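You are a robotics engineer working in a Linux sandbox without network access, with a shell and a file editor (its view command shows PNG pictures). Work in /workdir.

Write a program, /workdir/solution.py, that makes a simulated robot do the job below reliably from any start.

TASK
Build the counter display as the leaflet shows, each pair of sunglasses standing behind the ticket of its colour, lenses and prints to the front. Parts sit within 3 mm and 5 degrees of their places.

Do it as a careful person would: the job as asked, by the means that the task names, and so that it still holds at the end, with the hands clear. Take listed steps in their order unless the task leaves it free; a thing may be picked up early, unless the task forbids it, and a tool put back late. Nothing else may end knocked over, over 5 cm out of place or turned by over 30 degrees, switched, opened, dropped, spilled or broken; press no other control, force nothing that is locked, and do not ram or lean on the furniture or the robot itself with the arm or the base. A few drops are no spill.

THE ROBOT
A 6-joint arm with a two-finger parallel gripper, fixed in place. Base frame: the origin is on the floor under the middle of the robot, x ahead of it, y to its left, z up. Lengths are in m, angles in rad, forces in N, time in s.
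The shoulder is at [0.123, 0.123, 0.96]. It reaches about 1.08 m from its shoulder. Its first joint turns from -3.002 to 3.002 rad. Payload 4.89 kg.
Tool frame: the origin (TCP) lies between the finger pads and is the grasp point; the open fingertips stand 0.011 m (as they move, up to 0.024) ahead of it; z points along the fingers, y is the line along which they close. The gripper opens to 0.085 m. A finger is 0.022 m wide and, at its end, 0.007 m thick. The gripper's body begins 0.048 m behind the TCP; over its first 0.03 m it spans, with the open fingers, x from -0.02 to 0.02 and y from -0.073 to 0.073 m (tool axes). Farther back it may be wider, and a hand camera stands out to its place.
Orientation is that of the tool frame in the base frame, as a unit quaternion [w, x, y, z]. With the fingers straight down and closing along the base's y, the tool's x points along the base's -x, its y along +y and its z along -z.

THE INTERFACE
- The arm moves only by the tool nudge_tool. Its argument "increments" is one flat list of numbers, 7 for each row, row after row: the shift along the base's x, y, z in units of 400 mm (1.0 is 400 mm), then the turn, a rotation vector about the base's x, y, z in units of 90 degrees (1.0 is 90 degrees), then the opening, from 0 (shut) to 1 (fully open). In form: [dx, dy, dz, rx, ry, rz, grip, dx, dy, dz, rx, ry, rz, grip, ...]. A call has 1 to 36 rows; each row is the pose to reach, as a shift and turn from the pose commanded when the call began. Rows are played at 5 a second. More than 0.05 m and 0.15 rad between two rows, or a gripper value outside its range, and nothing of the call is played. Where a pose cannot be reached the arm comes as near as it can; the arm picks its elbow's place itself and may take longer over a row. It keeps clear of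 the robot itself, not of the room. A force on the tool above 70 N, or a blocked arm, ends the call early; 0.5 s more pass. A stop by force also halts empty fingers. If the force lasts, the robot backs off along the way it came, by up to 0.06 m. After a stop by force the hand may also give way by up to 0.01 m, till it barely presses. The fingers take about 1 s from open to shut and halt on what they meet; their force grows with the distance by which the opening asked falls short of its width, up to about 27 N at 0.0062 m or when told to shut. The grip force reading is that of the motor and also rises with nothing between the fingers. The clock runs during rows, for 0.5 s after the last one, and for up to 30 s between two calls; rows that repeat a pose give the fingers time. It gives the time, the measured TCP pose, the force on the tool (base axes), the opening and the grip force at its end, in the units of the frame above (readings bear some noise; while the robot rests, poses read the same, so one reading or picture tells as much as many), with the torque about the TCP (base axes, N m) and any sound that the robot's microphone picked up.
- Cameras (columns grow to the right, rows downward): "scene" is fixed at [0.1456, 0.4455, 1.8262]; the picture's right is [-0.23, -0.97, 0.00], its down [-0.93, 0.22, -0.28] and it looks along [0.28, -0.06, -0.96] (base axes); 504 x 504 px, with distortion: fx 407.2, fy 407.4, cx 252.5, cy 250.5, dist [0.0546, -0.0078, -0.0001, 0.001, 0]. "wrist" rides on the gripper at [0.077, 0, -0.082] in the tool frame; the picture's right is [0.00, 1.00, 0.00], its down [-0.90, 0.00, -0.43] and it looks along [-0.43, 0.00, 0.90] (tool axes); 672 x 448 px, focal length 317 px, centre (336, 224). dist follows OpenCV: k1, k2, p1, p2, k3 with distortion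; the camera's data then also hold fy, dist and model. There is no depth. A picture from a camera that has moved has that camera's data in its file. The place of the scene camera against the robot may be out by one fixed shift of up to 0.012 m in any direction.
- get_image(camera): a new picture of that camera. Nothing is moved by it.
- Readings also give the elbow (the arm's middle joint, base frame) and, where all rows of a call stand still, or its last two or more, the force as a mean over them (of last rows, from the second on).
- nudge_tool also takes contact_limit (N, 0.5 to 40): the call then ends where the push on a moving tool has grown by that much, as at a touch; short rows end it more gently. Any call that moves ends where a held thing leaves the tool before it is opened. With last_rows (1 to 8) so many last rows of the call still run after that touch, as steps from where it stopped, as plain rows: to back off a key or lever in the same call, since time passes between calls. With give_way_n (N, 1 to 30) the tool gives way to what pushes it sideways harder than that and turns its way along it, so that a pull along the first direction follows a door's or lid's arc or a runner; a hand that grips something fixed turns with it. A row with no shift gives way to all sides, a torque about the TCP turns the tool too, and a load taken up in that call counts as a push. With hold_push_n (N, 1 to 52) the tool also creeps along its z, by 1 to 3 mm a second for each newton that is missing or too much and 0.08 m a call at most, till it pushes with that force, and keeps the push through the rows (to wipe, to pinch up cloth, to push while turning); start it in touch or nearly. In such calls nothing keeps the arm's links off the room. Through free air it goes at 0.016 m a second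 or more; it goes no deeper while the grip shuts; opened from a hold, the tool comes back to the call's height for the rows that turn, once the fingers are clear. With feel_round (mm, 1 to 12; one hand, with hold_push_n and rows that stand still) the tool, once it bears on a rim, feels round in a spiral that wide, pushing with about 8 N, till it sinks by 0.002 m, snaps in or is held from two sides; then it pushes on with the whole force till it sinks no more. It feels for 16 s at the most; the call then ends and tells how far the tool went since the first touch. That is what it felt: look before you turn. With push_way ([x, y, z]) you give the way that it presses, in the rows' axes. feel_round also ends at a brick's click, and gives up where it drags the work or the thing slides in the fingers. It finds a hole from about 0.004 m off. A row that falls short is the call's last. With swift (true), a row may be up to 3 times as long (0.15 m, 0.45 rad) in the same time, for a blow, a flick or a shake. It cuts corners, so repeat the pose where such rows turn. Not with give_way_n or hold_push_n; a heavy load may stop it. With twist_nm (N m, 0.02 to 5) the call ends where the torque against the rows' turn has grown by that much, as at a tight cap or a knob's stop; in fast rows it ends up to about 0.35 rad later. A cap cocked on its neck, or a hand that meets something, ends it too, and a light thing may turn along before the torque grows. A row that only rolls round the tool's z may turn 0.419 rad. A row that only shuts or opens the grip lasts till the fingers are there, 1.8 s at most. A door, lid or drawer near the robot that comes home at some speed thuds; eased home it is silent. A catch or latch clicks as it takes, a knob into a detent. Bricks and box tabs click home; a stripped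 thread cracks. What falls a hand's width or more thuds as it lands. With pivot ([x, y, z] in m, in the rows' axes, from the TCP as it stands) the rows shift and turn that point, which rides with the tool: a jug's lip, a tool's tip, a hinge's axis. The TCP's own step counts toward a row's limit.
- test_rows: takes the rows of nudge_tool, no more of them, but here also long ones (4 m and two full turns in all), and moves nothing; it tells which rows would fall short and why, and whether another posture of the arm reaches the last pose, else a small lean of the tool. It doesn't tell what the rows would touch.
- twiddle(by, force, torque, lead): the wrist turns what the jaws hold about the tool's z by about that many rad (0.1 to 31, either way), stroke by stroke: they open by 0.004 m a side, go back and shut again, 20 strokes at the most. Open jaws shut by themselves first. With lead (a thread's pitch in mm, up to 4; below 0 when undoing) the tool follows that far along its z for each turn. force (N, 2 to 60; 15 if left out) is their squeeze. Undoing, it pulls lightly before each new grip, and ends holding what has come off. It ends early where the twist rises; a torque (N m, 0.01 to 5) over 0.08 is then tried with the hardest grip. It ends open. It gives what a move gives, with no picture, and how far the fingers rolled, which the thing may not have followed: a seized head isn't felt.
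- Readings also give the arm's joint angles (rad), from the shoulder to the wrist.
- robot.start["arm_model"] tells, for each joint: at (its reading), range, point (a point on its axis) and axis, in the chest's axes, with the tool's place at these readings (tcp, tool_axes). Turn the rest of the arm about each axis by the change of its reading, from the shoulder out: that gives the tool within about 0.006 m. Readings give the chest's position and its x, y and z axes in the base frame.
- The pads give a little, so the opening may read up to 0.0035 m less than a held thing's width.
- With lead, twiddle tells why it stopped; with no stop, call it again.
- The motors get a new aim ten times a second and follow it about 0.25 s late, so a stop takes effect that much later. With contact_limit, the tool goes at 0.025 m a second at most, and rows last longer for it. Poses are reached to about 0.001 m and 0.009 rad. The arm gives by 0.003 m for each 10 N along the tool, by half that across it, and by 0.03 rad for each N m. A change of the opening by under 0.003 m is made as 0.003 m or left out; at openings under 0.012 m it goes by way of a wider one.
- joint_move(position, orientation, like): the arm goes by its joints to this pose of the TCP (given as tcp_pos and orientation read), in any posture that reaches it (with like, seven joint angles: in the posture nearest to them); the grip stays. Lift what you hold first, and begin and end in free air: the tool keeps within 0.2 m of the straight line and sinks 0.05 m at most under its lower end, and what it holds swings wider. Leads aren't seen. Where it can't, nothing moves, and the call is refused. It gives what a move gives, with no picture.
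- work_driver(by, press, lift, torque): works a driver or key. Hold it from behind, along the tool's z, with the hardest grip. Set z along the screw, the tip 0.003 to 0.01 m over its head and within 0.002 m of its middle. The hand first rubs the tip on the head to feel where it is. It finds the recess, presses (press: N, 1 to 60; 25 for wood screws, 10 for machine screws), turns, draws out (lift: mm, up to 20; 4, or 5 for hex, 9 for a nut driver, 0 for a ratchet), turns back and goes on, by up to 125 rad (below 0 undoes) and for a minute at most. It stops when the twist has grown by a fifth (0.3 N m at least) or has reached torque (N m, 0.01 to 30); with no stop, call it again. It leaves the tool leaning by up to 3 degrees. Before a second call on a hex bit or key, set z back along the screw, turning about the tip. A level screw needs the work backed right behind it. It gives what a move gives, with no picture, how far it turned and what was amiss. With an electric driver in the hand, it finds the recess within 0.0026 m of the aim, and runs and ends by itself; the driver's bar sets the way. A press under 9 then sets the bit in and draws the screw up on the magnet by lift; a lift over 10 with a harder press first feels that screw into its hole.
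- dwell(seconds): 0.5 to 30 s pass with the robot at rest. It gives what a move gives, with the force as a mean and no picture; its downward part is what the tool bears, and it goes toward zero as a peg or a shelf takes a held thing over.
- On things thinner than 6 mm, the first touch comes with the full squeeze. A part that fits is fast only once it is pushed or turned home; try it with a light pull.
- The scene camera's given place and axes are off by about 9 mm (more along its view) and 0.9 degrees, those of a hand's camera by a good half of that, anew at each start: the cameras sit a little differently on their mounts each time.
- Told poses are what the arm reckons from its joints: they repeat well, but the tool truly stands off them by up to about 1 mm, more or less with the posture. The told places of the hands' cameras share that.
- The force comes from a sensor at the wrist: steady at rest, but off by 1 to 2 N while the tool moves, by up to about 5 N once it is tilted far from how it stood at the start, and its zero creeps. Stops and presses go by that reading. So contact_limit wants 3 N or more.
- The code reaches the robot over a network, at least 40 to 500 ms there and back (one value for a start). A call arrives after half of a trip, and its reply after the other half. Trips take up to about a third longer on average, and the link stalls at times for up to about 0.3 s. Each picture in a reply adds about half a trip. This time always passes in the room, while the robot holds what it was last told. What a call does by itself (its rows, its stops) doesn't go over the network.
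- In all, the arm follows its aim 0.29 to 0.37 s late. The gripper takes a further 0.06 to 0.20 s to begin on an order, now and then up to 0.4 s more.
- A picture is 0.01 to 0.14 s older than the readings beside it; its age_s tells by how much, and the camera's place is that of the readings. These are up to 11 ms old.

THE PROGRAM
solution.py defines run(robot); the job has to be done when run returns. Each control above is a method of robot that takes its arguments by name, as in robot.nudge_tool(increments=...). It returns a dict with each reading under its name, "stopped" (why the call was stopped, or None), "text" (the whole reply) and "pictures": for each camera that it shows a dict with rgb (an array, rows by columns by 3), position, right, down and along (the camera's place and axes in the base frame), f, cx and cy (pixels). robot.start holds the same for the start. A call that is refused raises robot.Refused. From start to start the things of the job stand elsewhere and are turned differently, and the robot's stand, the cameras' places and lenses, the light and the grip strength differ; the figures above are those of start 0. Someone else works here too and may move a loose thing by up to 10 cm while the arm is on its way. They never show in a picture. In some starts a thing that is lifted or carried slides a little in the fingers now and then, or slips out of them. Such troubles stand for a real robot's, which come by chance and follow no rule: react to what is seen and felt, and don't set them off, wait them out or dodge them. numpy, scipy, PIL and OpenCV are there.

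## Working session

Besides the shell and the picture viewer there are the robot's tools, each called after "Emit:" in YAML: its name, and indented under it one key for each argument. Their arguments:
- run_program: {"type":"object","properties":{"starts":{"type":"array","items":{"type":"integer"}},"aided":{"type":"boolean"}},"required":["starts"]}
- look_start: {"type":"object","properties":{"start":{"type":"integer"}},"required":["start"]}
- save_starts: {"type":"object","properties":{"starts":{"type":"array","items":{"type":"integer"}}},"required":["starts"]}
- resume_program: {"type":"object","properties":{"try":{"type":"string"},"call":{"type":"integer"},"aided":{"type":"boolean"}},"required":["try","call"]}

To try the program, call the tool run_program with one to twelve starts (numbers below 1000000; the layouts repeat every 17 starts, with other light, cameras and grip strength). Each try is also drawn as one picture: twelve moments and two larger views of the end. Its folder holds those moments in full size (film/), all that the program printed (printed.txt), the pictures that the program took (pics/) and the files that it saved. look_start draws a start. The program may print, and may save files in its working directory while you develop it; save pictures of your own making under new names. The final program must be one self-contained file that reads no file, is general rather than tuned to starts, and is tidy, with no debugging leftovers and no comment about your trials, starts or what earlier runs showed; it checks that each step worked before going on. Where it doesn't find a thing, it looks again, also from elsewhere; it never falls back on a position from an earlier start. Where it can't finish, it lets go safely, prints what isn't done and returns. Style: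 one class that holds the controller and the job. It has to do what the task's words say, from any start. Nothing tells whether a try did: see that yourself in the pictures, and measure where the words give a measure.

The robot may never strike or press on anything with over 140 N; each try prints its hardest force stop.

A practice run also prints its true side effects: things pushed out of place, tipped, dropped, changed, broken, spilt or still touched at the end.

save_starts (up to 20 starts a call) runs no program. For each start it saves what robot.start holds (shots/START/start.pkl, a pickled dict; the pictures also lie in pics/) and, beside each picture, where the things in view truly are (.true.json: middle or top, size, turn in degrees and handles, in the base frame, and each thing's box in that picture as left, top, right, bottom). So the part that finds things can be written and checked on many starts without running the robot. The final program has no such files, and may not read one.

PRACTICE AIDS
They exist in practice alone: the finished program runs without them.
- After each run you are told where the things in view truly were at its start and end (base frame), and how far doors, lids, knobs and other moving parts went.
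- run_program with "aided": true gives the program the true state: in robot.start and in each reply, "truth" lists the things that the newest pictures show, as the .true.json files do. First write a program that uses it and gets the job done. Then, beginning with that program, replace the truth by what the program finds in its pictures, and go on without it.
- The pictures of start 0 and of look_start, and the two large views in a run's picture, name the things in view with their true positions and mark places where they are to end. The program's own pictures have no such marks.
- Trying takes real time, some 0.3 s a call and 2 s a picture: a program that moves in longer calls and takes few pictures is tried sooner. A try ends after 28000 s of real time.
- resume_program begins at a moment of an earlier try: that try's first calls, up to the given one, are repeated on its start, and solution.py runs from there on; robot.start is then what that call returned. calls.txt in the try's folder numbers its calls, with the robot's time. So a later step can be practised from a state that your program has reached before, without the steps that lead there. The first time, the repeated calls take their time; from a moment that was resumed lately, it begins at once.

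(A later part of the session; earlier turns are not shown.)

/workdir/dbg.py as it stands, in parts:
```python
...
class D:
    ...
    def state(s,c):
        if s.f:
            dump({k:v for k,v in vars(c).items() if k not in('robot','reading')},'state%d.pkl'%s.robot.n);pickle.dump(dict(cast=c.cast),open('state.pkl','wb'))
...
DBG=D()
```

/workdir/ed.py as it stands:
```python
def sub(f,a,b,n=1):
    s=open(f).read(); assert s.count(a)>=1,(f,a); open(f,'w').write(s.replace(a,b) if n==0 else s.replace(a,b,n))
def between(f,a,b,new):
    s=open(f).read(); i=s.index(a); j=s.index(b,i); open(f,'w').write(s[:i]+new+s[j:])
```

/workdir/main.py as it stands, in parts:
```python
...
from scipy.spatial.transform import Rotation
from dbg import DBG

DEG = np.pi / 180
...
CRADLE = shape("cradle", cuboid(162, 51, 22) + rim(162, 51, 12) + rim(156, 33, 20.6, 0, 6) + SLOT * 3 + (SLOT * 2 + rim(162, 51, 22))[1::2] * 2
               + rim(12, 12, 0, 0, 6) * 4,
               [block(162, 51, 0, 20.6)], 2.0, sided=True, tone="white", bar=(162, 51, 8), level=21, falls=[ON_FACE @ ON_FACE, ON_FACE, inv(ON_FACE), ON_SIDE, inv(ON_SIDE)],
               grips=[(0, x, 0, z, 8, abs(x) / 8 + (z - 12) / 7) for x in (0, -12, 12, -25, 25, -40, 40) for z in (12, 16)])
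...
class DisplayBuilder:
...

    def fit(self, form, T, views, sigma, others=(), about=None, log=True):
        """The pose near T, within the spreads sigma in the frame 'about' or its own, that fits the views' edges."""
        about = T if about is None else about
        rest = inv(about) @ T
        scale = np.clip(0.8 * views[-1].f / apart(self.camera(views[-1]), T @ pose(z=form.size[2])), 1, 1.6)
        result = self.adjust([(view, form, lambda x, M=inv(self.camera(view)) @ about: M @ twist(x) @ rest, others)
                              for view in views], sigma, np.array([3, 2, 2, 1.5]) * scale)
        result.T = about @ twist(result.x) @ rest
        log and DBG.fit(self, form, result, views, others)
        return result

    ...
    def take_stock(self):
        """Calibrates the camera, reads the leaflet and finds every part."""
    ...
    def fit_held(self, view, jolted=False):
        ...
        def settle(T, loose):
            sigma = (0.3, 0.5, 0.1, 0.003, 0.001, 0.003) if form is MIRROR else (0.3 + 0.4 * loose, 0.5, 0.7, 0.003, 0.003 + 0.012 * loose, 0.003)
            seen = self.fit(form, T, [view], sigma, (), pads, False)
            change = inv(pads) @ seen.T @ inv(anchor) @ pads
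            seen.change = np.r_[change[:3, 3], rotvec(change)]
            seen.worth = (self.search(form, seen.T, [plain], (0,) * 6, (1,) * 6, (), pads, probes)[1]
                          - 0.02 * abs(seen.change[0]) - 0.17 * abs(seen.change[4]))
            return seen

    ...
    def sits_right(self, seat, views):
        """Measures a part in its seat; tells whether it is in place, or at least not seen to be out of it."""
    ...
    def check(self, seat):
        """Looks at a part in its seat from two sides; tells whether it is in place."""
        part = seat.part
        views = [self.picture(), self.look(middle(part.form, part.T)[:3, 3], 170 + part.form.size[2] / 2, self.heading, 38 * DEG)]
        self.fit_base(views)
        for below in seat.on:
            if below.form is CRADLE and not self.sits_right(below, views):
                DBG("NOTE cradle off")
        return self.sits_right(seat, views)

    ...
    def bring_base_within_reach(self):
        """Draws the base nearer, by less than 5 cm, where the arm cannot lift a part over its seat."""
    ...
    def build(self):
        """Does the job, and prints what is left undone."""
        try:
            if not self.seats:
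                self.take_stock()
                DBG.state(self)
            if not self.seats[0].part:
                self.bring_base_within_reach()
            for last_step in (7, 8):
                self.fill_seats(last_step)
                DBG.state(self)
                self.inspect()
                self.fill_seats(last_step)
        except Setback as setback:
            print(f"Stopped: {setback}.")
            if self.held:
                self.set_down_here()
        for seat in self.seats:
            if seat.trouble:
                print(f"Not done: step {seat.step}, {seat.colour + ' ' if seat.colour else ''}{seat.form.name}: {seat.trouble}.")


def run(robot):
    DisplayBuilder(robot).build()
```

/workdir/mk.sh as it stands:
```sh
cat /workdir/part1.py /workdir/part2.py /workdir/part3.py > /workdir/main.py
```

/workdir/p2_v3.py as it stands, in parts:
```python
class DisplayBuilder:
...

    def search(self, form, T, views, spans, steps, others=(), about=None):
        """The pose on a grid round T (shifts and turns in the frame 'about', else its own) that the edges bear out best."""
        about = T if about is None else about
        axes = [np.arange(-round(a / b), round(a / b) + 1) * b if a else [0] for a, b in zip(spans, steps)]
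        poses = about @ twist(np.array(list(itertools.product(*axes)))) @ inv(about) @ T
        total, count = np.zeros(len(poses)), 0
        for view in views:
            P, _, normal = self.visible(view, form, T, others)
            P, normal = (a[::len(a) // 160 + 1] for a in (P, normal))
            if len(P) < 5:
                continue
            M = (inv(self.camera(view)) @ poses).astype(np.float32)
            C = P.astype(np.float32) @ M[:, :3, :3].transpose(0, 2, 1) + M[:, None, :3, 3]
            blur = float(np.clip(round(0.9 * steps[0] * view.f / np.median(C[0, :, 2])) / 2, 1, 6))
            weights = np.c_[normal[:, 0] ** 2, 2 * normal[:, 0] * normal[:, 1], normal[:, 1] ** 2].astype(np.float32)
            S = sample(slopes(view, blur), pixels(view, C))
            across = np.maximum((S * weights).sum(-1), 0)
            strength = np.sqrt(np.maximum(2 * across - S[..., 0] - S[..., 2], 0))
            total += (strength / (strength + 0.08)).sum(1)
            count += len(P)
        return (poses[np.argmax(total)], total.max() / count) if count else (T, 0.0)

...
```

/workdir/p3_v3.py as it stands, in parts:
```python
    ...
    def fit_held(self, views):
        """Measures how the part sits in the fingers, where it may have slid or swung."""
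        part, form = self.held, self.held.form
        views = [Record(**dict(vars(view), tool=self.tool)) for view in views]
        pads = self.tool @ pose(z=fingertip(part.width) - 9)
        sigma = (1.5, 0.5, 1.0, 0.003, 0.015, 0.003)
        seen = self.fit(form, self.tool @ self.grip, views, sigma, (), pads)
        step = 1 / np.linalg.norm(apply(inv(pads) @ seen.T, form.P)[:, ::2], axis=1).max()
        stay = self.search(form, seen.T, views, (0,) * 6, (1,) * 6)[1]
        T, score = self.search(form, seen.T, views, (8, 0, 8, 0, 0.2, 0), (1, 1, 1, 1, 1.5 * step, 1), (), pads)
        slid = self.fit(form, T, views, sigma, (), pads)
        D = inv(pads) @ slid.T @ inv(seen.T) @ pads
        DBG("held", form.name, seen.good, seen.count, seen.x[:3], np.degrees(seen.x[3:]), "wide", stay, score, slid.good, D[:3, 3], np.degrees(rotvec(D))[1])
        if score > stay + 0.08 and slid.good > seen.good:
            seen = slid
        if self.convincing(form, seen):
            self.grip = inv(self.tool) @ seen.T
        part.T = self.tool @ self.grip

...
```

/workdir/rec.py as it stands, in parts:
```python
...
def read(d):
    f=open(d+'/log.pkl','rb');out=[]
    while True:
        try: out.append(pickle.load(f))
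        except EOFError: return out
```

```bash
cd /workdir; cat dbg.py; cat sm.py; cat stage.py; cat rec.py; cat lg.sh
```

```text
import numpy as np,pickle,time,io
def forms():
    import main
    return {f.name:f for f in vars(main).values() if isinstance(f,main.Record) and hasattr(f,'P')}
def dump(obj,path):
    F={id(f):n for n,f in forms().items()}
    p=pickle.Pickler(open(path,'wb'));p.persistent_id=lambda o:F.get(id(o));p.dump(obj)
def load(path):
    F=forms();u=pickle.Unpickler(open(path,'rb'));u.persistent_load=lambda n:F[n];return u.load()
class D:
    f=None;robot=None;fits=None;echo=False
    def start(s,robot): s.f=open('dbg.txt','w');s.robot=robot;s.fits=open('fits.pkl','wb');s.t=time.time()
    def fmt(s,x):
        if isinstance(x,np.ndarray): return '['+' '.join(s.fmt(v) for v in x)+']'
        if isinstance(x,(list,tuple)): return '('+' '.join(s.fmt(v) for v in x)+')'
        if isinstance(x,(float,np.floating)): return ('%.2f'%x if abs(x)<10 else '%.1f'%x)
        return str(x)
    def __call__(s,*a):
        t='#%d '%(s.robot.n if s.robot else 0)+' '.join(s.fmt(x) for x in a)
        if s.f: s.f.write(t+'\n');s.f.flush()
        if s.echo: print(t)
    def move(s,c,goal,options):
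        r=c.reading
        snd=[l[:90] for l in r['text'].split('\n') if 'reach' in l or 'sound' in l or 'heard' in l]
        if r['stopped'] or snd: s('  move',str(r['stopped'])[:60],c.tool[:3,3]-goal[:3,3],'gap',c.gap,'F',c.force,snd)
    def view(s,c,v): v.n=s.robot.n if s.robot else 0
    def state(s,c):
        if s.f:
            dump({k:v for k,v in vars(c).items() if k not in('robot','reading')},'state%d.pkl'%s.robot.n);pickle.dump(dict(cast=c.cast),open('state.pkl','wb'))
    def fit(s,c,form,res,views,others):
        if s.fits: pickle.dump(dict(n=s.robot.n,form=form.name,T=res.T,good=res.good,count=res.count,eye=c.eye,views=[v.n for v in views],others=[(o.form.name,o.T) for o in others]),s.fits);s.fits.flush()
DBG=D()
# sm.py run... : only the unusual
import sys,re,glob,numpy as np,rec
from main import pose,apply,inv,DEG
def nums(s): return [float(x) for x in re.findall(r'-?\d+\.?\d*',s)]
SEAT={'ticket':[(x,y-25.5,z+27) for x in(-85,85) for y,z in((-56,42),(16,92))],'cradle':[(x,y-6,z+11) for x in(-85,85) for y,z in((-56,42),(16,92))],'sunglasses':[(x,y,z+39.7) for x in(-85,85) for y,z in((-56,42),(16,92))],
 'upright':[(-75,74,89),(75,74,89)],'acrylic mirror':[(0,74,91)],'tall post':[(-85,16,54),(85,16,54)],'short post':[(-85,-56,29),(85,-56,29)]}
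def score(d):
    L=rec.read(d);seen={};B=None
    for a,k,r in L[-14:]:
        tr=r.get('truth') or [];tr=tr['things'] if isinstance(tr,dict) else tr
        for t in tr:
            if 'display base' in t['name']: B=pose(t['centre'][0]*1000,t['centre'][1]*1000,740,t['yaw']*DEG);by=t['yaw']
        for t in tr:
            kind=[k for k in SEAT if k in t['name']]
            if kind and B is not None:
                p=apply(inv(B),np.array(t['centre'])*1000);e=p-np.array(SEAT[kind[0]]);i=np.argmin(np.linalg.norm(e,axis=1))
                sym={'upright':180,'acrylic mirror':180,'tall post':90,'short post':90}.get(kind[0],360)
                seen[(t['name'],i if kind[0] not in('ticket','sunglasses') else 0)]=(e[i],(t['yaw']-by+sym/2)%sym-sym/2,t.get('tilt',0))
    bad=['%s %s yaw%.0f tilt%s'%(k[0],np.round(e,0),y,t) for k,(e,y,t) in seen.items() if np.linalg.norm(e)>2.6 or abs(y)>3 or t>2]
    if seen: print('  truth n=%d bad=%d'%(len(seen),len(bad)),'; '.join(bad[:3]))
if __name__=='__main__':
  for d in [d for a in sys.argv[1:] for d in sorted(glob.glob('runs/'+a+'*'))]:
    print('==',d[5:],open(d+'/printed.txt').read().strip()[:160].replace('\n',' | '));cur='';ins=[];out=[];prev=None
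    def flush():
        global ins,out
        global prev
        key=(cur.split()[1:],[re.sub(r'[-#\d.]+','',o)[:14] for o in out][-1:])
        if (len(ins)>1 or out) and not (key==prev and not ins): print(' ',cur,'ins',' '.join(ins[:9]),'|',' | '.join(out)[:300])
        prev=key
        ins=[];out=[]
    last=''
    for l in open(d+'/dbg.txt'):
        l=l.strip();w=l.split()
        if len(w)<2: continue
        if '=====' in l: flush();cur=w[0]+' '+' '.join(x for x in w[2:4] if x!='None' and x[0]!='[')
        elif w[1]=='insert': ins.append('%.0f'%nums(l.split(')')[1])[0])
        elif w[1]=='sank':
            if not 4.5<float(w[2])<8: out.append(l)
        elif 'SLID' in l: v=nums(l.split('(')[-1]);(abs(v[4])>3 or abs(v[5])>3 or abs(v[2])>1.2) and out.append('%s slid%s x%.1f z%.1f r%.0f g%.2f'%(w[0],'J' if ' J ' in l else '',v[2],v[4],v[5],v[1]))
        elif w[1]=='placed': last=l
        elif 'NOTE askew' in l or 'NOTE cradle' in l: out.append(last)
        elif w[1] in('SETBACK','moved?','draw','NOTE') and 'costs' not in l: out.append(l[:110 if 'recover' in l else 70])
        elif w[1]=='travel' and nums(l.split(None,4)[4])[0]<-2: out.append(l)
    flush();score(d)
# practice only: lets chosen parts fall on their way, to test the recovery
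import numpy as np,main,dbg
TRAVEL=main.DisplayBuilder.travel;HOLD=main.DisplayBuilder.take_hold
def install(c,robot,want,seed=0):
    rng=np.random.default_rng(seed);raw=robot.nudge_tool;st=dict(armed=False,done=set(),mode=None)
    def nudge(increments,**k):
        if not st['armed']: return raw(increments=increments,**k)
        mode,st['armed']=st['armed'],False
        rows=np.reshape(increments,(-1,7)).copy()
        if mode=='lift':
            n=min(len(rows)-2,int(rng.integers(4,6)));rows=np.vstack([rows[:n]]+[rows[n-1:n]]*3)
        else:
            n=int(rng.integers(2,max(3,min(len(rows)-1,12))));rows=rows[:n+3]
        rows[n:,6]=(c.held.width+10)/85
        raw(increments=rows.ravel().tolist())
        r=dict(raw(increments=[0.0]*21));r['stopped']='stopped in row %d: the held thing left the tool (staged)'%n
        dbg.DBG('NOTE staged',mode)
        return r
    def hold(self,part,grasp):
        HOLD(self,part,grasp);st['mode']=None
        if id(part) not in st['done']:
            st['done'].add(id(part));st['mode']=want(part,rng)
            if st['mode']=='lift': st['armed']='lift'
    def trav(self,goal,opening=None):
        if c.held and st['mode']=='travel': st['armed'],st['mode']='travel',None
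        return TRAVEL(self,goal,opening)
    robot.nudge_tool=nudge;main.DisplayBuilder.travel=trav;main.DisplayBuilder.take_hold=hold
import pickle,sys
class Rec:
    def __init__(s,robot): s._r=robot; s.start=robot.start; s.Refused=robot.Refused; s.f=open('log.pkl','wb'); pickle.dump(('start',{},robot.start),s.f); s.n=0
    def __getattr__(s,name):
        def call(**kw):
            r=getattr(s._r,name)(**kw); s.n+=1; pickle.dump((name,kw,r),s.f); s.f.flush(); return r
        return call
def read(d):
    f=open(d+'/log.pkl','rb');out=[]
    while True:
        try: out.append(pickle.load(f))
        except EOFError: return out
# lg.sh run_start [from]
grep -v -E "travel (None|0|30) |stock|rack |plan " runs/$1/dbg.txt | sed -e 's/stopped in row \([0-9]*\): the force on the tool changed by as much[ a]*/touch@\1 /' | awk -v a=${2:-0} -v b=${3:-9999} '{n=substr($1,2)+0; if(n>=a&&n<=b) print}' | cut -c1-170
```

```bash
cd /workdir; cat > fin.py <<'EOF'
# main.py without the practice code -> final.py
import re,subprocess
subprocess.run(['sh','mk.sh'])
s=open('main.py').read()
def sub(a,b):
    global s
    assert s.count(a)==1,(a,s.count(a));s=s.replace(a,b)
sub('from dbg import DBG\n','')
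sub(', about=None, log=True):',', about=None):')
sub('(), pads, False)','(), pads)')
sub('''            if not self.seats:
                self.take_stock()
                DBG.state(self)
            if not self.seats[0].part:
                self.bring_base_within_reach()
''','''            self.take_stock()
            self.bring_base_within_reach()
''')
s=''.join(l for l in s.splitlines(True) if not re.match(r'\s*(DBG[(.]|log and DBG|show = lambda|if .*: DBG\()',l))
assert 'DBG' not in s
open('final.py','w').write(s)
compile(s,'final.py','exec')
print(len(s.splitlines()),'lines; longest',max(map(len,s.splitlines())))
EOF
python3 - <<'EOF'
from ed import *
sub('part3.py','''            if below.form is CRADLE and not self.sits_right(below, views):
                DBG("NOTE cradle off")
''','''            if below.form is CRADLE:
                self.sits_right(below, views)
''')
EOF
python3 fin.py; rm -f resume.txt; cp final.py solution.py; python3 -m pyflakes final.py 2>&1 | head
```

```text
1806 lines; longest 173
python3.13: No module named pyflakes
```

Emit:
run_program:
  starts: [71]

```text
start 71: the program ran to its end; ended at 1625 s after 723 calls; force stops 0; side effects: none; picture: runs/035_start71/film.png
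truly, at the start (base frame, m): display base middle [0.568, 0.59, 0.751], turned -46.0 degrees; short post middle [0.546, 0.404, 0.763], turned -129.0 degrees; display cradle middle [0.217, 0.665, 0.751], turned -38.0 degrees; blue ticket middle [0.41, 0.414, 0.757], turned -44.0 degrees; blue sunglasses middle [0.768, 0.342, 0.764], turned -50.0 degrees; short post middle [0.962, 0.451, 0.763], turned 154.0 degrees; display cradle middle [0.282, 0.722, 0.751], turned -50.0 degrees; yellow ticket middle [0.367, 0.455, 0.757], turned -44.0 degrees; yellow sunglasses middle [0.816, 0.423, 0.764], turned -48.0 degrees; tall post middle [0.784, 0.19, 0.794], turned -44.0 degrees; display cradle middle [0.341, 0.785, 0.751], turned -43.0 degrees; pink ticket middle [0.323, 0.497, 0.757], turned -44.0 degrees; pink sunglasses middle [0.627, 0.241, 0.764], turned -8.0 degrees; tall post middle [0.819, 0.226, 0.794], turned -44.0 degrees; display cradle middle [0.455, 0.868, 0.751], turned -147.0 degrees; green ticket middle [0.454, 0.373, 0.757], turned -44.0 degrees
truly, at the end (base frame, m): display base middle [0.568, 0.59, 0.751], turned -46.0 degrees; display cradle middle [0.582, 0.485, 0.793], turned -46.0 degrees; blue ticket middle [0.451, 0.594, 0.809], turned -45.0 degrees; blue sunglasses middle [0.469, 0.612, 0.822], turned -47.0 degrees; display cradle middle [0.516, 0.658, 0.843], turned -46.0 degrees; yellow ticket middle [0.567, 0.471, 0.808], turned -46.0 degrees; yellow sunglasses middle [0.585, 0.489, 0.822], turned -47.0 degrees; tall post middle [0.52, 0.662, 0.794], turned -46.0 degrees; display cradle middle [0.464, 0.608, 0.793], turned -45.0 degrees; pink ticket middle [0.502, 0.644, 0.859], turned -46.0 degrees; pink sunglasses middle [0.521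, 0.661, 0.872], turned -46.0 degrees; tall post middle [0.639, 0.541, 0.794], turned 45.0 degrees; display cradle middle [0.635, 0.536, 0.843], turned -45.0 degrees; green ticket middle [0.621, 0.523, 0.859], turned -46.0 degrees; green sunglasses middle [0.639, 0.541, 0.872], turned -45.0 degrees; grooved upright middle [0.568, 0.695, 0.829], turned -46.0 degrees
```

View /workdir/runs/035_start71/film.png

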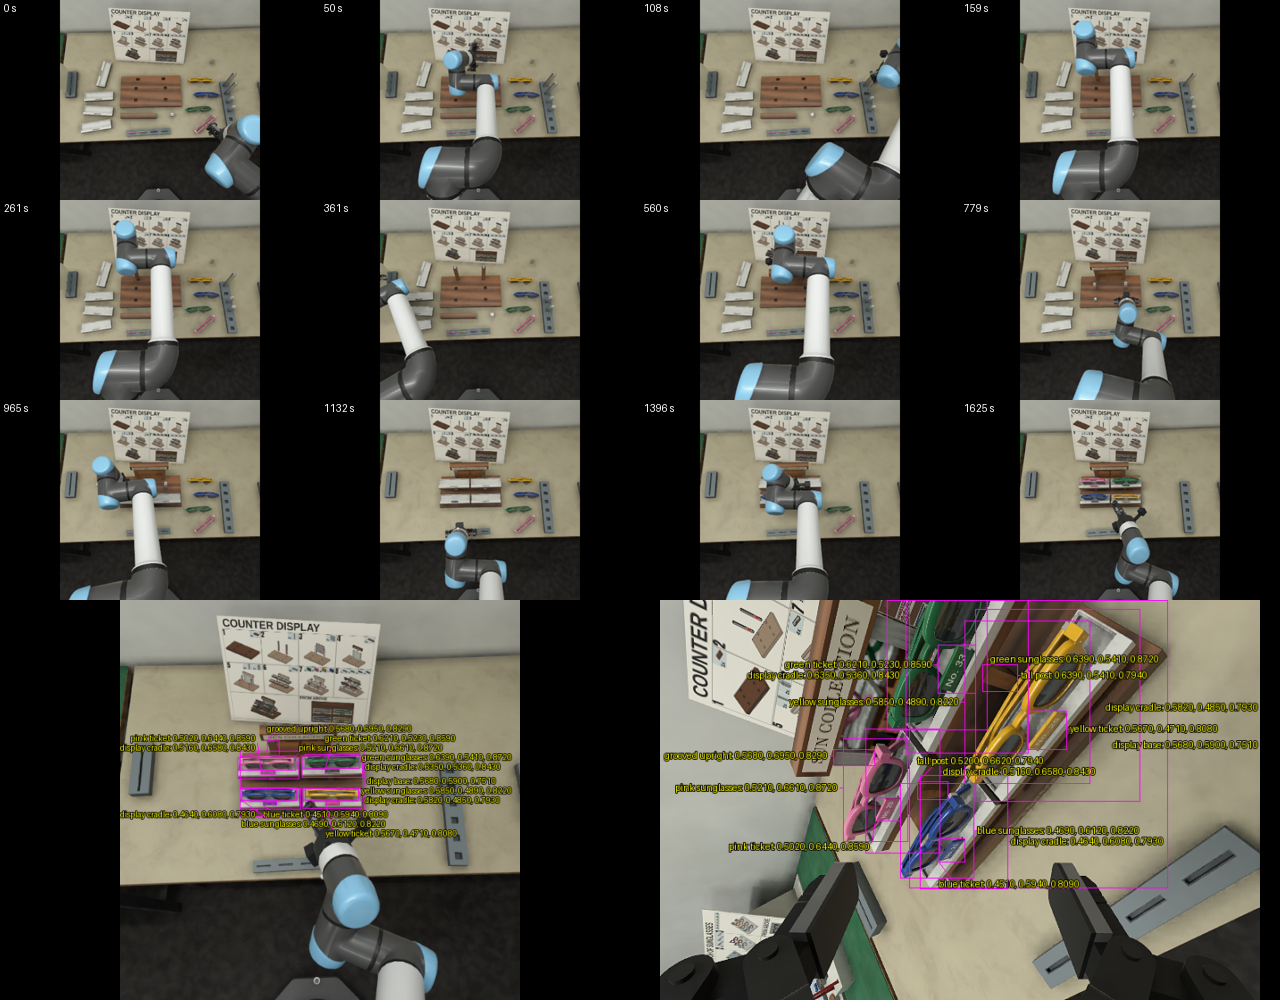

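```bash
cd /workdir; cat runs/035_start71/printed.txt; ls runs/035_start71 runs/035_start71/film; cp solution.py safe_035.py; cp wrapper.py solution.py
```

```text
runs/035_start71:
calls.txt
film
film.png
pics
printed.txt
solution.py

runs/035_start71/film:
00_0s.png
01_50s.png
02_108s.png
03_159s.png
04_261s.png
05_361s.png
06_560s.png
07_779s.png
08_965s.png
09_1132s.png
10_1396s.png
11_1625s.png
```

Emit:
run_program:
  starts: [72,73,74,75,76,77]
  aided: true

```text
start 72: the program ran to its end; ended at 1343 s after 598 calls; force stops 0; side effects: none; picture: runs/036_start72/film.png
truly, at the start (base frame, m): display base middle [0.668, 0.539, 0.751], turned -47.0 degrees; short post middle [0.665, 0.276, 0.763], turned -137.0 degrees; display cradle middle [0.26, 0.683, 0.751], turned 141.0 degrees; blue ticket middle [0.508, 0.39, 0.757], turned -38.0 degrees; blue sunglasses middle [0.835, 0.301, 0.764], turned -45.0 degrees; short post middle [0.898, 0.465, 0.763], turned -3.0 degrees; display cradle middle [0.358, 0.555, 0.751], turned 60.0 degrees; yellow ticket middle [0.461, 0.428, 0.757], turned -38.0 degrees; yellow sunglasses middle [0.868, 0.343, 0.764], turned -47.0 degrees; tall post middle [0.926, 0.152, 0.794], turned -30.0 degrees; display cradle middle [0.392, 0.712, 0.751], turned -44.0 degrees; pink ticket middle [0.414, 0.465, 0.757], turned -38.0 degrees; pink sunglasses middle [0.633, 0.232, 0.764], turned -42.0 degrees; tall post middle [0.951, 0.195, 0.794], turned -30.0 degrees; display cradle middle [0.472, 0.815, 0.751], turned 30.0 degrees; green ticket middle [0.555, 0.353, 0.757], turned -38.0 degrees
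truly, at the end (base frame, m): display base middle [0.646, 0.518, 0.751], turned -47.0 degrees; display cradle middle [0.544, 0.538, 0.793], turned -47.0 degrees; blue ticket middle [0.53, 0.525, 0.809], turned -47.0 degrees; blue sunglasses middle [0.548, 0.544, 0.822], turned -49.0 degrees; display cradle middle [0.66, 0.414, 0.793], turned -47.0 degrees; yellow ticket middle [0.646, 0.401, 0.809], turned -47.0 degrees; yellow sunglasses middle [0.941, 0.398, 0.753], turned -54.0 degrees; tall post middle [0.6, 0.592, 0.794], turned -47.0 degrees; display cradle middle [0.712, 0.463, 0.843], turned -47.0 degrees; pink ticket middle [0.582, 0.574, 0.859], turned -47.0 degrees; pink sunglasses middle [0.601, 0.591, 0.872], turned -48.0 degrees; tall post middle [0.716, 0.467, 0.794], turned 43.0 degrees; display cradle middle [0.596, 0.588, 0.843], turned -47.0 degrees; green ticket middle [0.697, 0.449, 0.859], turned -47.0 degrees; green sunglasses middle [0.717, 0.467, 0.872], turned -47.0 degrees; grooved upright middle [0.649, 0.624, 0.829], turned -47.0 degrees
Not done: step 8, yellow sunglasses: no way was found to stand the sunglasses up.

start 73: the program ran to its end; ended at 1215 s after 551 calls; force stops 0; side effects: none; picture: runs/036_start73/film.png
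truly, at the start (base frame, m): display base middle [0.797, 0.038, 0.751], turned -90.0 degrees; short post middle [0.679, -0.248, 0.763], turned -113.0 degrees; display cradle middle [0.572, 0.382, 0.751], turned 93.0 degrees; blue ticket middle [0.558, 0.064, 0.757], turned -84.0 degrees; blue sunglasses middle [0.746, -0.235, 0.764], turned -90.0 degrees; short post middle [0.841, -0.206, 0.763], turned 98.0 degrees; display cradle middle [0.674, 0.336, 0.751], turned -90.0 degrees; yellow ticket middle [0.551, 0.124, 0.757], turned -84.0 degrees; yellow sunglasses middle [0.926, -0.234, 0.764], turned -123.0 degrees; tall post middle [0.706, -0.405, 0.794], turned -83.0 degrees; display cradle middle [0.766, 0.375, 0.751], turned -83.0 degrees; pink ticket middle [0.545, 0.183, 0.757], turned -84.0 degrees; pink sunglasses middle [0.579, -0.161, 0.764], turned -90.0 degrees; tall post middle [0.756, -0.399, 0.794], turned -83.0 degrees; display cradle middle [0.926, 0.374, 0.751], turned -167.0 degrees; green ticket middle [0.564, 0.004, 0.757], turned -84.0 degrees
truly, at the end (base frame, m): display base middle [0.797, 0.038, 0.751], turned -90.0 degrees; display cradle middle [0.734, -0.047, 0.793], turned -90.0 degrees; blue ticket middle [0.717, 0.123, 0.809], turned -91.0 degrees; blue sunglasses middle [0.743, 0.123, 0.822], turned -92.0 degrees; display cradle middle [0.808, 0.123, 0.843], turned -91.0 degrees; yellow ticket middle [0.715, -0.047, 0.809], turned -90.0 degrees; yellow sunglasses middle [0.741, -0.047, 0.822], turned -90.0 degrees; tall post middle [0.813, 0.122, 0.794], turned -90.0 degrees; display cradle middle [0.736, 0.123, 0.793], turned -91.0 degrees; pink ticket middle [0.788, 0.123, 0.859], turned -91.0 degrees; pink sunglasses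 middle [0.814, 0.122, 0.872], turned -91.0 degrees; tall post middle [0.812, -0.047, 0.794], turned 89.0 degrees; display cradle middle [0.806, -0.047, 0.843], turned -91.0 degrees; green ticket middle [0.787, -0.047, 0.859], turned -91.0 degrees; green sunglasses middle [0.813, -0.048, 0.872], turned -90.0 degrees; grooved upright middle [0.872, 0.112, 0.829], turned 90.0 degrees

start 74: the program ran to its end; ended at 1074 s after 543 calls; force stops 0; side effects: none; picture: runs/036_start74/film.png
truly, at the start (base frame, m): display base middle [0.561, 0.522, 0.751], turned -45.0 degrees; short post middle [0.647, 0.3, 0.763], turned -81.0 degrees; display cradle middle [0.217, 0.601, 0.751], turned 127.0 degrees; blue ticket middle [0.462, 0.322, 0.757], turned -50.0 degrees; blue sunglasses middle [0.779, 0.277, 0.764], turned -53.0 degrees; short post middle [0.683, 0.121, 0.763], turned -121.0 degrees; display cradle middle [0.281, 0.664, 0.751], turned -44.0 degrees; yellow ticket middle [0.424, 0.369, 0.757], turned -50.0 degrees; yellow sunglasses middle [0.828, 0.355, 0.764], turned -51.0 degrees; tall post middle [0.835, 0.144, 0.794], turned -40.0 degrees; display cradle middle [0.36, 0.717, 0.751], turned -51.0 degrees; pink ticket middle [0.385, 0.415, 0.757], turned -50.0 degrees; pink sunglasses middle [0.608, 0.19, 0.764], turned 98.0 degrees; tall post middle [0.867, 0.182, 0.794], turned -40.0 degrees; display cradle middle [0.556, 0.862, 0.751], turned -162.0 degrees; green ticket middle [0.501, 0.276, 0.757], turned -50.0 degrees
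truly, at the end (base frame, m): display base middle [0.561, 0.522, 0.751], turned -45.0 degrees; display cradle middle [0.508, 0.589, 0.843], turned -45.0 degrees; blue ticket middle [0.444, 0.524, 0.809], turned -45.0 degrees; blue sunglasses middle [0.462, 0.544, 0.822], turned -47.0 degrees; display cradle middle [0.578, 0.418, 0.793], turned -45.0 degrees; yellow ticket middle [0.564, 0.404, 0.809], turned -45.0 degrees; yellow sunglasses middle [0.582, 0.423, 0.822], turned -46.0 degrees; tall post middle [0.512, 0.593, 0.794], turned -45.0 degrees; display cradle middle [0.458, 0.538, 0.793], turned -45.0 degrees; pink ticket middle [0.494, 0.576, 0.859], turned -45.0 degrees; pink sunglasses middle [0.513, 0.593, 0.872], turned -46.0 degrees; tall post middle [0.633, 0.473, 0.794], turned 45.0 degrees; display cradle middle [0.629, 0.469, 0.843], turned -45.0 degrees; green ticket middle [0.615, 0.455, 0.859], turned -45.0 degrees; green sunglasses middle [0.634, 0.473, 0.872], turned -44.0 degrees; grooved upright middle [0.56, 0.627, 0.829], turned 135.0 degrees

start 75: the program ran to its end; ended at 1108 s after 543 calls; force stops 0; side effects: none; picture: runs/036_start75/film.png
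truly, at the start (base frame, m): display base middle [0.565, 0.52, 0.751], turned -44.0 degrees; short post middle [0.708, 0.115, 0.763], turned -164.0 degrees; display cradle middle [0.203, 0.599, 0.751], turned -41.0 degrees; blue ticket middle [0.444, 0.348, 0.757], turned -39.0 degrees; blue sunglasses middle [0.765, 0.285, 0.764], turned 142.0 degrees; short post middle [0.656, 0.119, 0.763], turned -134.0 degrees; display cradle middle [0.259, 0.663, 0.751], turned -45.0 degrees; yellow ticket middle [0.397, 0.386, 0.757], turned -39.0 degrees; yellow sunglasses middle [0.872, 0.356, 0.764], turned -71.0 degrees; tall post middle [0.862, 0.13, 0.794], turned -50.0 degrees; display cradle middle [0.343, 0.715, 0.751], turned -53.0 degrees; pink ticket middle [0.35, 0.423, 0.757], turned -39.0 degrees; pink sunglasses middle [0.582, 0.2, 0.764], turned -33.0 degrees; tall post middle [0.9, 0.162, 0.794], turned -50.0 degrees; display cradle middle [0.437, 0.878, 0.751], turned -118.0 degrees; green ticket middle [0.491, 0.311, 0.757], turned -39.0 degrees
truly, at the end (base frame, m): display base middle [0.565, 0.52, 0.751], turned -44.0 degrees; display cradle middle [0.584, 0.417, 0.793], turned -43.0 degrees; blue ticket middle [0.448, 0.52, 0.809], turned -44.0 degrees; blue sunglasses middle [0.465, 0.539, 0.822], turned -46.0 degrees; display cradle middle [0.511, 0.585, 0.843], turned -44.0 degrees; yellow ticket middle [0.571, 0.402, 0.809], turned -43.0 degrees; yellow sunglasses middle [0.589, 0.421, 0.822], turned -45.0 degrees; tall post middle [0.515, 0.59, 0.794], turned -44.0 degrees; display cradle middle [0.461, 0.534, 0.793], turned -44.0 degrees; pink ticket middle [0.498, 0.571, 0.859], turned -43.0 degrees; pink sunglasses middle [0.515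, 0.59, 0.872], turned -45.0 degrees; tall post middle [0.638, 0.473, 0.794], turned 46.0 degrees; display cradle middle [0.634, 0.469, 0.843], turned -44.0 degrees; green ticket middle [0.621, 0.455, 0.859], turned -43.0 degrees; green sunglasses middle [0.638, 0.473, 0.872], turned -43.0 degrees; grooved upright middle [0.562, 0.625, 0.829], turned -44.0 degrees

start 76: the program ran to its end; ended at 1282 s after 590 calls; force stops 0; side effects: none; picture: runs/036_start76/film.png
truly, at the start (base frame, m): display base middle [0.503, 0.61, 0.751], turned -39.0 degrees; short post middle [0.642, 0.199, 0.763], turned -84.0 degrees; display cradle middle [0.158, 0.661, 0.751], turned -49.0 degrees; blue ticket middle [0.373, 0.398, 0.757], turned -47.0 degrees; blue sunglasses middle [0.707, 0.374, 0.764], turned -48.0 degrees; short post middle [0.508, 0.401, 0.763], turned -69.0 degrees; display cradle middle [0.211, 0.731, 0.751], turned -49.0 degrees; yellow ticket middle [0.332, 0.442, 0.757], turned -47.0 degrees; yellow sunglasses middle [0.823, 0.453, 0.764], turned -40.0 degrees; tall post middle [0.843, 0.233, 0.794], turned -40.0 degrees; display cradle middle [0.281, 0.806, 0.751], turned -44.0 degrees; pink ticket middle [0.291, 0.486, 0.757], turned -47.0 degrees; pink sunglasses middle [0.559, 0.267, 0.764], turned 160.0 degrees; tall post middle [0.876, 0.271, 0.794], turned -40.0 degrees; display cradle middle [0.392, 0.893, 0.751], turned 74.0 degrees; green ticket middle [0.413, 0.353, 0.757], turned -47.0 degrees
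truly, at the end (base frame, m): display base middle [0.503, 0.61, 0.751], turned -39.0 degrees; display cradle middle [0.53, 0.509, 0.793], turned -39.0 degrees; blue ticket middle [0.386, 0.601, 0.809], turned -40.0 degrees; blue sunglasses middle [0.403, 0.622, 0.822], turned -41.0 degrees; display cradle middle [0.576, 0.564, 0.843], turned -39.0 degrees; yellow ticket middle [0.517, 0.494, 0.809], turned -39.0 degrees; yellow sunglasses middle [0.534, 0.515, 0.822], turned -41.0 degrees; tall post middle [0.447, 0.676, 0.794], turned -39.0 degrees; display cradle middle [0.398, 0.616, 0.793], turned -39.0 degrees; pink ticket middle [0.432, 0.656, 0.859], turned -39.0 degrees; pink sunglasses middle [0.448, 0.677, 0.872], turned -41.0 degrees; display cradle middle [0.444, 0.671, 0.843], turned -39.0 degrees; green ticket middle [0.563, 0.549, 0.859], turned -39.0 degrees; green sunglasses middle [0.58, 0.568, 0.872], turned -39.0 degrees; grooved upright middle [0.492, 0.715, 0.829], turned -39.0 degrees; grooved upright middle [0.608, 0.62, 0.829], turned -39.0 degrees

start 77: the program ran to its end; ended at 1056 s after 539 calls; force stops 0; side effects: none; picture: runs/036_start77/film.png
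truly, at the start (base frame, m): display base middle [0.552, 0.587, 0.751], turned -48.0 degrees; short post middle [0.942, 0.313, 0.763], turned -117.0 degrees; display cradle middle [0.202, 0.607, 0.751], turned 132.0 degrees; blue ticket middle [0.392, 0.375, 0.757], turned -45.0 degrees; blue sunglasses middle [0.688, 0.342, 0.764], turned -58.0 degrees; short post middle [0.994, 0.278, 0.763], turned -79.0 degrees; display cradle middle [0.233, 0.697, 0.751], turned -40.0 degrees; yellow ticket middle [0.349, 0.417, 0.757], turned -45.0 degrees; yellow sunglasses middle [0.806, 0.418, 0.764], turned -73.0 degrees; tall post middle [0.781, 0.18, 0.794], turned -45.0 degrees; display cradle middle [0.306, 0.742, 0.751], turned -48.0 degrees; pink ticket middle [0.307, 0.459, 0.757], turned -45.0 degrees; pink sunglasses middle [0.589, 0.217, 0.764], turned 159.0 degrees; tall post middle [0.817, 0.216, 0.794], turned -45.0 degrees; display cradle middle [0.384, 0.823, 0.751], turned 100.0 degrees; green ticket middle [0.435, 0.333, 0.757], turned -45.0 degrees
truly, at the end (base frame, m): display base middle [0.552, 0.587, 0.751], turned -48.0 degrees; display cradle middle [0.503, 0.657, 0.843], turned -48.0 degrees; blue ticket middle [0.435, 0.596, 0.809], turned -48.0 degrees; blue sunglasses middle [0.454, 0.614, 0.822], turned -49.0 degrees; display cradle middle [0.563, 0.482, 0.793], turned -48.0 degrees; yellow ticket middle [0.548, 0.469, 0.809], turned -48.0 degrees; yellow sunglasses middle [0.567, 0.486, 0.822], turned -50.0 degrees; tall post middle [0.508, 0.66, 0.794], turned -48.0 degrees; display cradle middle [0.617, 0.529, 0.843], turned -48.0 degrees; pink ticket middle [0.488, 0.644, 0.859], turned -48.0 degrees; pink sunglasses middle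 [0.508, 0.661, 0.872], turned -50.0 degrees; tall post middle [0.621, 0.533, 0.794], turned 42.0 degrees; display cradle middle [0.45, 0.609, 0.793], turned -48.0 degrees; green ticket middle [0.602, 0.516, 0.859], turned -48.0 degrees; green sunglasses middle [0.621, 0.535, 0.872], turned -48.0 degrees; grooved upright middle [0.557, 0.692, 0.829], turned 132.0 degrees
```

```bash
cd /workdir; python3 sm.py 036 | cut -c1-400 | head -60
```

```text
== 036_start72 Not done: step 8, yellow sunglasses: no way was found to stand the sunglasses up.
   ins  | #35 draw [-23.4 -21.8 0.00] 10.00
  #189 short post ins 15 14 14 0 | 
  #499 sunglasses yellow ins  | #503 SETBACK the sunglasses is no longer where it was
  #503 sunglasses yellow ins  | #505 moved? sunglasses yellow 0.00 0 () | #507 moved? sunglasses yellow 0.00 0 (80.7) | #507 SETBACK no grasp was found for the sunglasses
  #515 sunglasses yellow ins  | #517 moved? sunglasses yellow 0.32 656 () | #519 moved? sunglasses yellow 0.35 712 () | #521 moved? sunglasses yellow 0.34 579 () | #523 moved? sunglasses yellow 0.35 801 () | #523 SETBACK the sunglasses was not found
  #523 sunglasses yellow ins  | #530 NOTE recover (0.54 0.43 1989 None [7.90 9.76 -9.84] [0.00 1.00 0.00]) (0.39 0.33 1310 None [4.83 9.61 -13 | #530 SETBACK no way was found to stand the sunglasses up
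  truth n=15 bad=1 yellow sunglasses [ 204.  118. -119.] yaw-7 tilt90
== 036_start73 
  truth n=15 bad=0 
== 036_start74 
  truth n=15 bad=0 
== 036_start75 
  #254 cradle ins 0 | #266 slid x-0.3 z6.0 r-0 g0.89
  truth n=15 bad=0 
== 036_start76 
  #235 cradle ins -0 | #247 slid x-0.4 z5.3 r0 g0.87
  #282 cradle ins 0 | #294 slid x-0.0 z-0.5 r5 g0.64
  #307 cradle ins -1 | #319 slid x-0.9 z0.6 r4 g0.79
  #358 ticket yellow ins  | #369 SETBACK the ticket left the fingers
  #369 ticket yellow ins 6 | #376 NOTE recover (0.85 0.60 422 ticket rack [0.65 1.63 4.73] [-0.00 0.20 1.00]) (0.83 0.53 377 ticket rack [2
  #533 sunglasses green ins 1 | #562 NOTE final sunglasses blue [-85.0 -56.0]
  #562 sunglasses blue ins 3 | #569 NOTE recover (0.73 0.58 1872 base [-0.04 -0.06 0.35] [-0.00 0.00 1.00]) (0.73 0.51 1894 None [-0.02 -0.15
  truth n=15 bad=0 
== 036_start77 
  #246 cradle ins  | #250 SETBACK the cradle is no longer where it was
  #250 cradle ins 1 | #252 moved? cradle None 0.21 670 (61.7)
  truth n=15 bad=0 
```

```bash
cd /workdir; sh lg.sh 036_start72 495 535; python3 z1.py runs/036_start72 0 672 0 448 0.6 3 501 503 505 507 517 519 2>&1 | tail -3; cat z1.py viz.py tr.py
```

```text
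#499 base 1.00 141 [0.85 -0.02 0.63] 0.06
#499 placed cradle 715 (0.91 0.70 [-0.06 0.56 0.07] [0.46 0.13 0.35]) (0.91 0.70 [-0.06 0.56 0.07] [0.46 0.13 0.35])
#499 placed sunglasses 1255 (0.79 0.52 [-1.41 1.39 -0.24] [-0.08 0.07 -1.82]) (0.81 0.52 [-1.37 1.40 -0.35] [-0.17 0.25 -1.79])
#499 ===== sunglasses yellow [85.0 -56.0 58.0]
#499 travel 70 0 10.4 [54.3 38.4]
#501 grasp 14.1 [-29.0 -2.21 52.5] 16.0 43.6
#503 pregrasp 0.00 763 [0.67 0.01 -0.01] [0.00 0.00 -0.41]
#503 SETBACK the sunglasses is no longer where it was
#503 ===== sunglasses yellow [85.0 -56.0 58.0]
#505 moved? sunglasses yellow 0.00 0 ()
#507 moved? sunglasses yellow 0.00 0 (80.7)
#507 SETBACK no grasp was found for the sunglasses
#507 ===== sunglasses yellow [85.0 -56.0 58.0]
#509 moved? sunglasses yellow 0.36 657 ()
#511 SETBACK no grasp was found for the sunglasses
#511 ===== sunglasses yellow [85.0 -56.0 58.0]
#513 moved? sunglasses yellow 0.33 656 ()
#515 SETBACK no grasp was found for the sunglasses
#515 ===== sunglasses yellow [85.0 -56.0 58.0]
#517 moved? sunglasses yellow 0.32 656 ()
#519 moved? sunglasses yellow 0.35 712 ()
#521 moved? sunglasses yellow 0.34 579 ()
#523 moved? sunglasses yellow 0.35 801 ()
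#523 SETBACK the sunglasses was not found
#523 ===== sunglasses yellow [85.0 -56.0 58.0]
#530 NOTE recover (0.54 0.43 1989 None [7.90 9.76 -9.84] [0.00 1.00 0.00]) (0.39 0.33 1310 None [4.83 9.61 -13.9] [0.10 -1.00 0.00])
#530 SETBACK no way was found to stand the sunglasses up
#530 ===== sunglasses yellow [85.0 -56.0 58.0]
  File "/workdir/rec.py", line 9, in read
    f=open(d+'/log.pkl','rb');out=[]
FileNotFoundError: [Errno 2] No such file or directory: 'runs/runs/036_start72/log.pkl'
from viz import *
# z1.py run x0 x1 y0 y1 scale percol n... : raw crops (rotated)
c,V,F,L=load('runs/'+sys.argv[1],{int(a) for a in sys.argv[8:]})
x0,x1,y0,y1=map(int,sys.argv[2:6]);s=float(sys.argv[6]);per=int(sys.argv[7]);ims=[]
for a in sys.argv[8:]:
    v=V[int(a)];im=np.clip(v.rgb[::-1,::-1,::-1]*min(2,215/np.percentile(v.rgb,97)),0,255).astype(np.uint8)[y0:y1,x0:x1]
    im=cv2.resize(im,None,fx=s,fy=s,interpolation=cv2.INTER_CUBIC);cv2.putText(im,a,(3,14),0,.5,(0,255,255));ims.append(im)
stack([ims[i:i+per] for i in range(0,len(ims),per)],'v/a.png')
import sys,pickle,glob,numpy as np,cv2
import main,rec
from main import *
from dev import stack
np.set_printoptions(suppress=True,precision=2,linewidth=200)
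FORMS={f.name:f for f in vars(main).values() if isinstance(f,Record) and hasattr(f,'P')}
class R: pass
def rundir(s): return s if '/' in str(s) else sorted(glob.glob('runs/*_start%s'%s))[-1]
def load(s,want=None):
    d=rundir(s);L=rec.read(d);r=R();r.start=L[0][2];c=DisplayBuilder(r);V={}
    for n,(name,kw,res) in enumerate(L[1:],1):
        if name=='get_image':
            if want is None or n in want:
                cam=kw['camera'];V[n]=c.make_view(res['pictures'][cam],cam=='wrist');V[n].n=n
        elif 'tcp_pos' in res: c.take_reading(res)
    F=[];f=open(d+'/fits.pkl','rb')
    try:
        while True: F.append(pickle.load(f))
    except EOFError: pass
    c.eye=F[-1]['eye'];c.table=740.
    try: c.cast=pickle.load(open(d+'/state.pkl','rb'))['cast']
    except Exception: pass
    return c,V,F,L
def overlay(c,v,items,s=2,crop=None):
    im=cv2.resize(np.clip(v.rgb[...,::-1]*min(2,215/np.percentile(v.rgb,97)),0,255).astype(np.uint8),None,fx=s,fy=s,interpolation=cv2.INTER_CUBIC);U=[np.zeros((0,2))]
    for k,(m,T,others) in enumerate(items):
        uv=c.visible(v,m,T,others).uv
        U.append(uv)
        for p in uv: cv2.circle(im,tuple(np.clip(np.round(((p+.5)*s-.5)*16),-99999,99999).astype(int)),12,[(0,0,255),(0,255,0),(255,0,255),(255,255,0)][k%4],-1,cv2.LINE_AA,4)
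    U=np.vstack(U)
    if crop is not None and len(U):
        a=(np.maximum(U.min(0)-crop,0)*s).astype(int);b=((U.max(0)+crop)*s).astype(int);im=im[a[1]:b[1],a[0]:b[0]]
    im=np.ascontiguousarray(im[::-1,::-1]);cv2.putText(im,str(v.n),(3,14),0,.5,(0,255,255));return im
def items(F,n,only=None):
    return [(f.get('mouth') or FORMS[f['form']],f['T'],[Record(form=FORMS[a],T=T) for a,T in f['others']]) for f in F if f['n']==n and f['views'][-1]==n and (only is None or only in f['form'])]
if __name__=='__main__':
    # viz.py start scale percol n n n ...   (n:form crops to that form; n: draws nothing)
    s,per=float(sys.argv[2]),int(sys.argv[3]);specs=[a.split(':') for a in sys.argv[4:]]
    c,V,F,L=load(sys.argv[1],{int(a[0]) for a in specs})
    ims=[overlay(c,V[int(a[0])],items(F,int(a[0]),(a[1] or '-') if len(a)>1 else None),s,25 if len(a)>1 else None) for a in specs]
    stack([ims[i:i+per] for i in range(0,len(ims),per)],'v/a.png')
# tr.py run name n... : truth of things whose name contains 'name', in the base's frame
import sys,rec,numpy as np
from main import pose,apply,inv,DEG
np.set_printoptions(suppress=True,precision=1)
L=rec.read('runs/'+sys.argv[1]);B=None;want=set(map(int,sys.argv[3:]))
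for n,(a,k,r) in enumerate(L):
    tr=r.get('truth') or [];tr=tr['things'] if isinstance(tr,dict) else tr
    for t in tr:
        if 'display base' in t['name']: B=pose(t['centre'][0]*1000,t['centre'][1]*1000,740,t['yaw']*DEG);by=t['yaw']
    if n in want:
        for t in tr:
            if any(x in t['name'] for x in sys.argv[2].split(',')):
                p=apply(inv(B),np.array(t['centre'])*1000)
                print(n,t['name'],p,'yaw %.1f'%((t['yaw']-by+180)%360-180),'tilt',t.get('tilt',0))
```

```bash
cd /workdir; python3 viz.py 036_start72 0.75 2 501 503 505 507 && python3 tr.py 036_start72 "yellow sun" 0 30 400 497 499 501 503 505 507 509; sed -n 497,508p runs/036_start72/calls.txt | cut -c1-150
```

```text
497 1106.8 s nudge_tool
498 1109.2 s nudge_tool
499 1109.5 s get_image
500 1115.3 s nudge_tool
501 1115.6 s get_image
502 1118.5 s nudge_tool
503 1118.8 s get_image
504 1121.1 s nudge_tool
505 1121.5 s get_image
506 1124.5 s nudge_tool
507 1124.9 s get_image
508 1128.2 s nudge_toolTraceback (most recent call last):
  File "/workdir/viz.py", line 39, in <module>
    c,V,F,L=load(sys.argv[1],{int(a[0]) for a in specs})
            ~~~~^^^^^^^^^^^^^^^^^^^^^^^^^^^^^^^^^^^^^^^^
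  File "/workdir/viz.py", line 10, in load
    d=rundir(s);L=rec.read(d);r=R();r.start=L[0][2];c=DisplayBuilder(r);V={}
  File "/workdir/viz.py", line 8, in rundir
    def rundir(s): return s if '/' in str(s) else sorted(glob.glob('runs/*_start%s'%s))[-1]
                                                  ~~~~~~~~~~~~~~~~~~~~~~~~~~~~~~~~~~~~~^^^^
IndexError: list index out of range
```

```bash
cd /workdir; python3 viz.py runs/036_start72 0.75 2 501 503 505 507 && python3 tr.py 036_start72 "yellow sun" 0 30 400 497 499 501 503 505 507 509
```

```text
0 yellow sunglasses [279.7  12.6  24. ] yaw 0.0 tilt 0
30 yellow sunglasses [279.7  12.6  24. ] yaw 0.0 tilt 0
400 yellow sunglasses [279.4  43.   24. ] yaw 0.0 tilt 0
497 yellow sunglasses [279.4  43.   24. ] yaw 0.0 tilt 0
499 yellow sunglasses [279.4  43.   24. ] yaw 0.0 tilt 0
501 yellow sunglasses [279.4  43.   24. ] yaw 0.0 tilt 0
503 yellow sunglasses [289.  133.9  13. ] yaw -7.0 tilt 90
505 yellow sunglasses [289.  133.9  13. ] yaw -7.0 tilt 90
507 yellow sunglasses [289.  133.9  13. ] yaw -7.0 tilt 90
509 yellow sunglasses [289.  133.9  13. ] yaw -7.0 tilt 90
```

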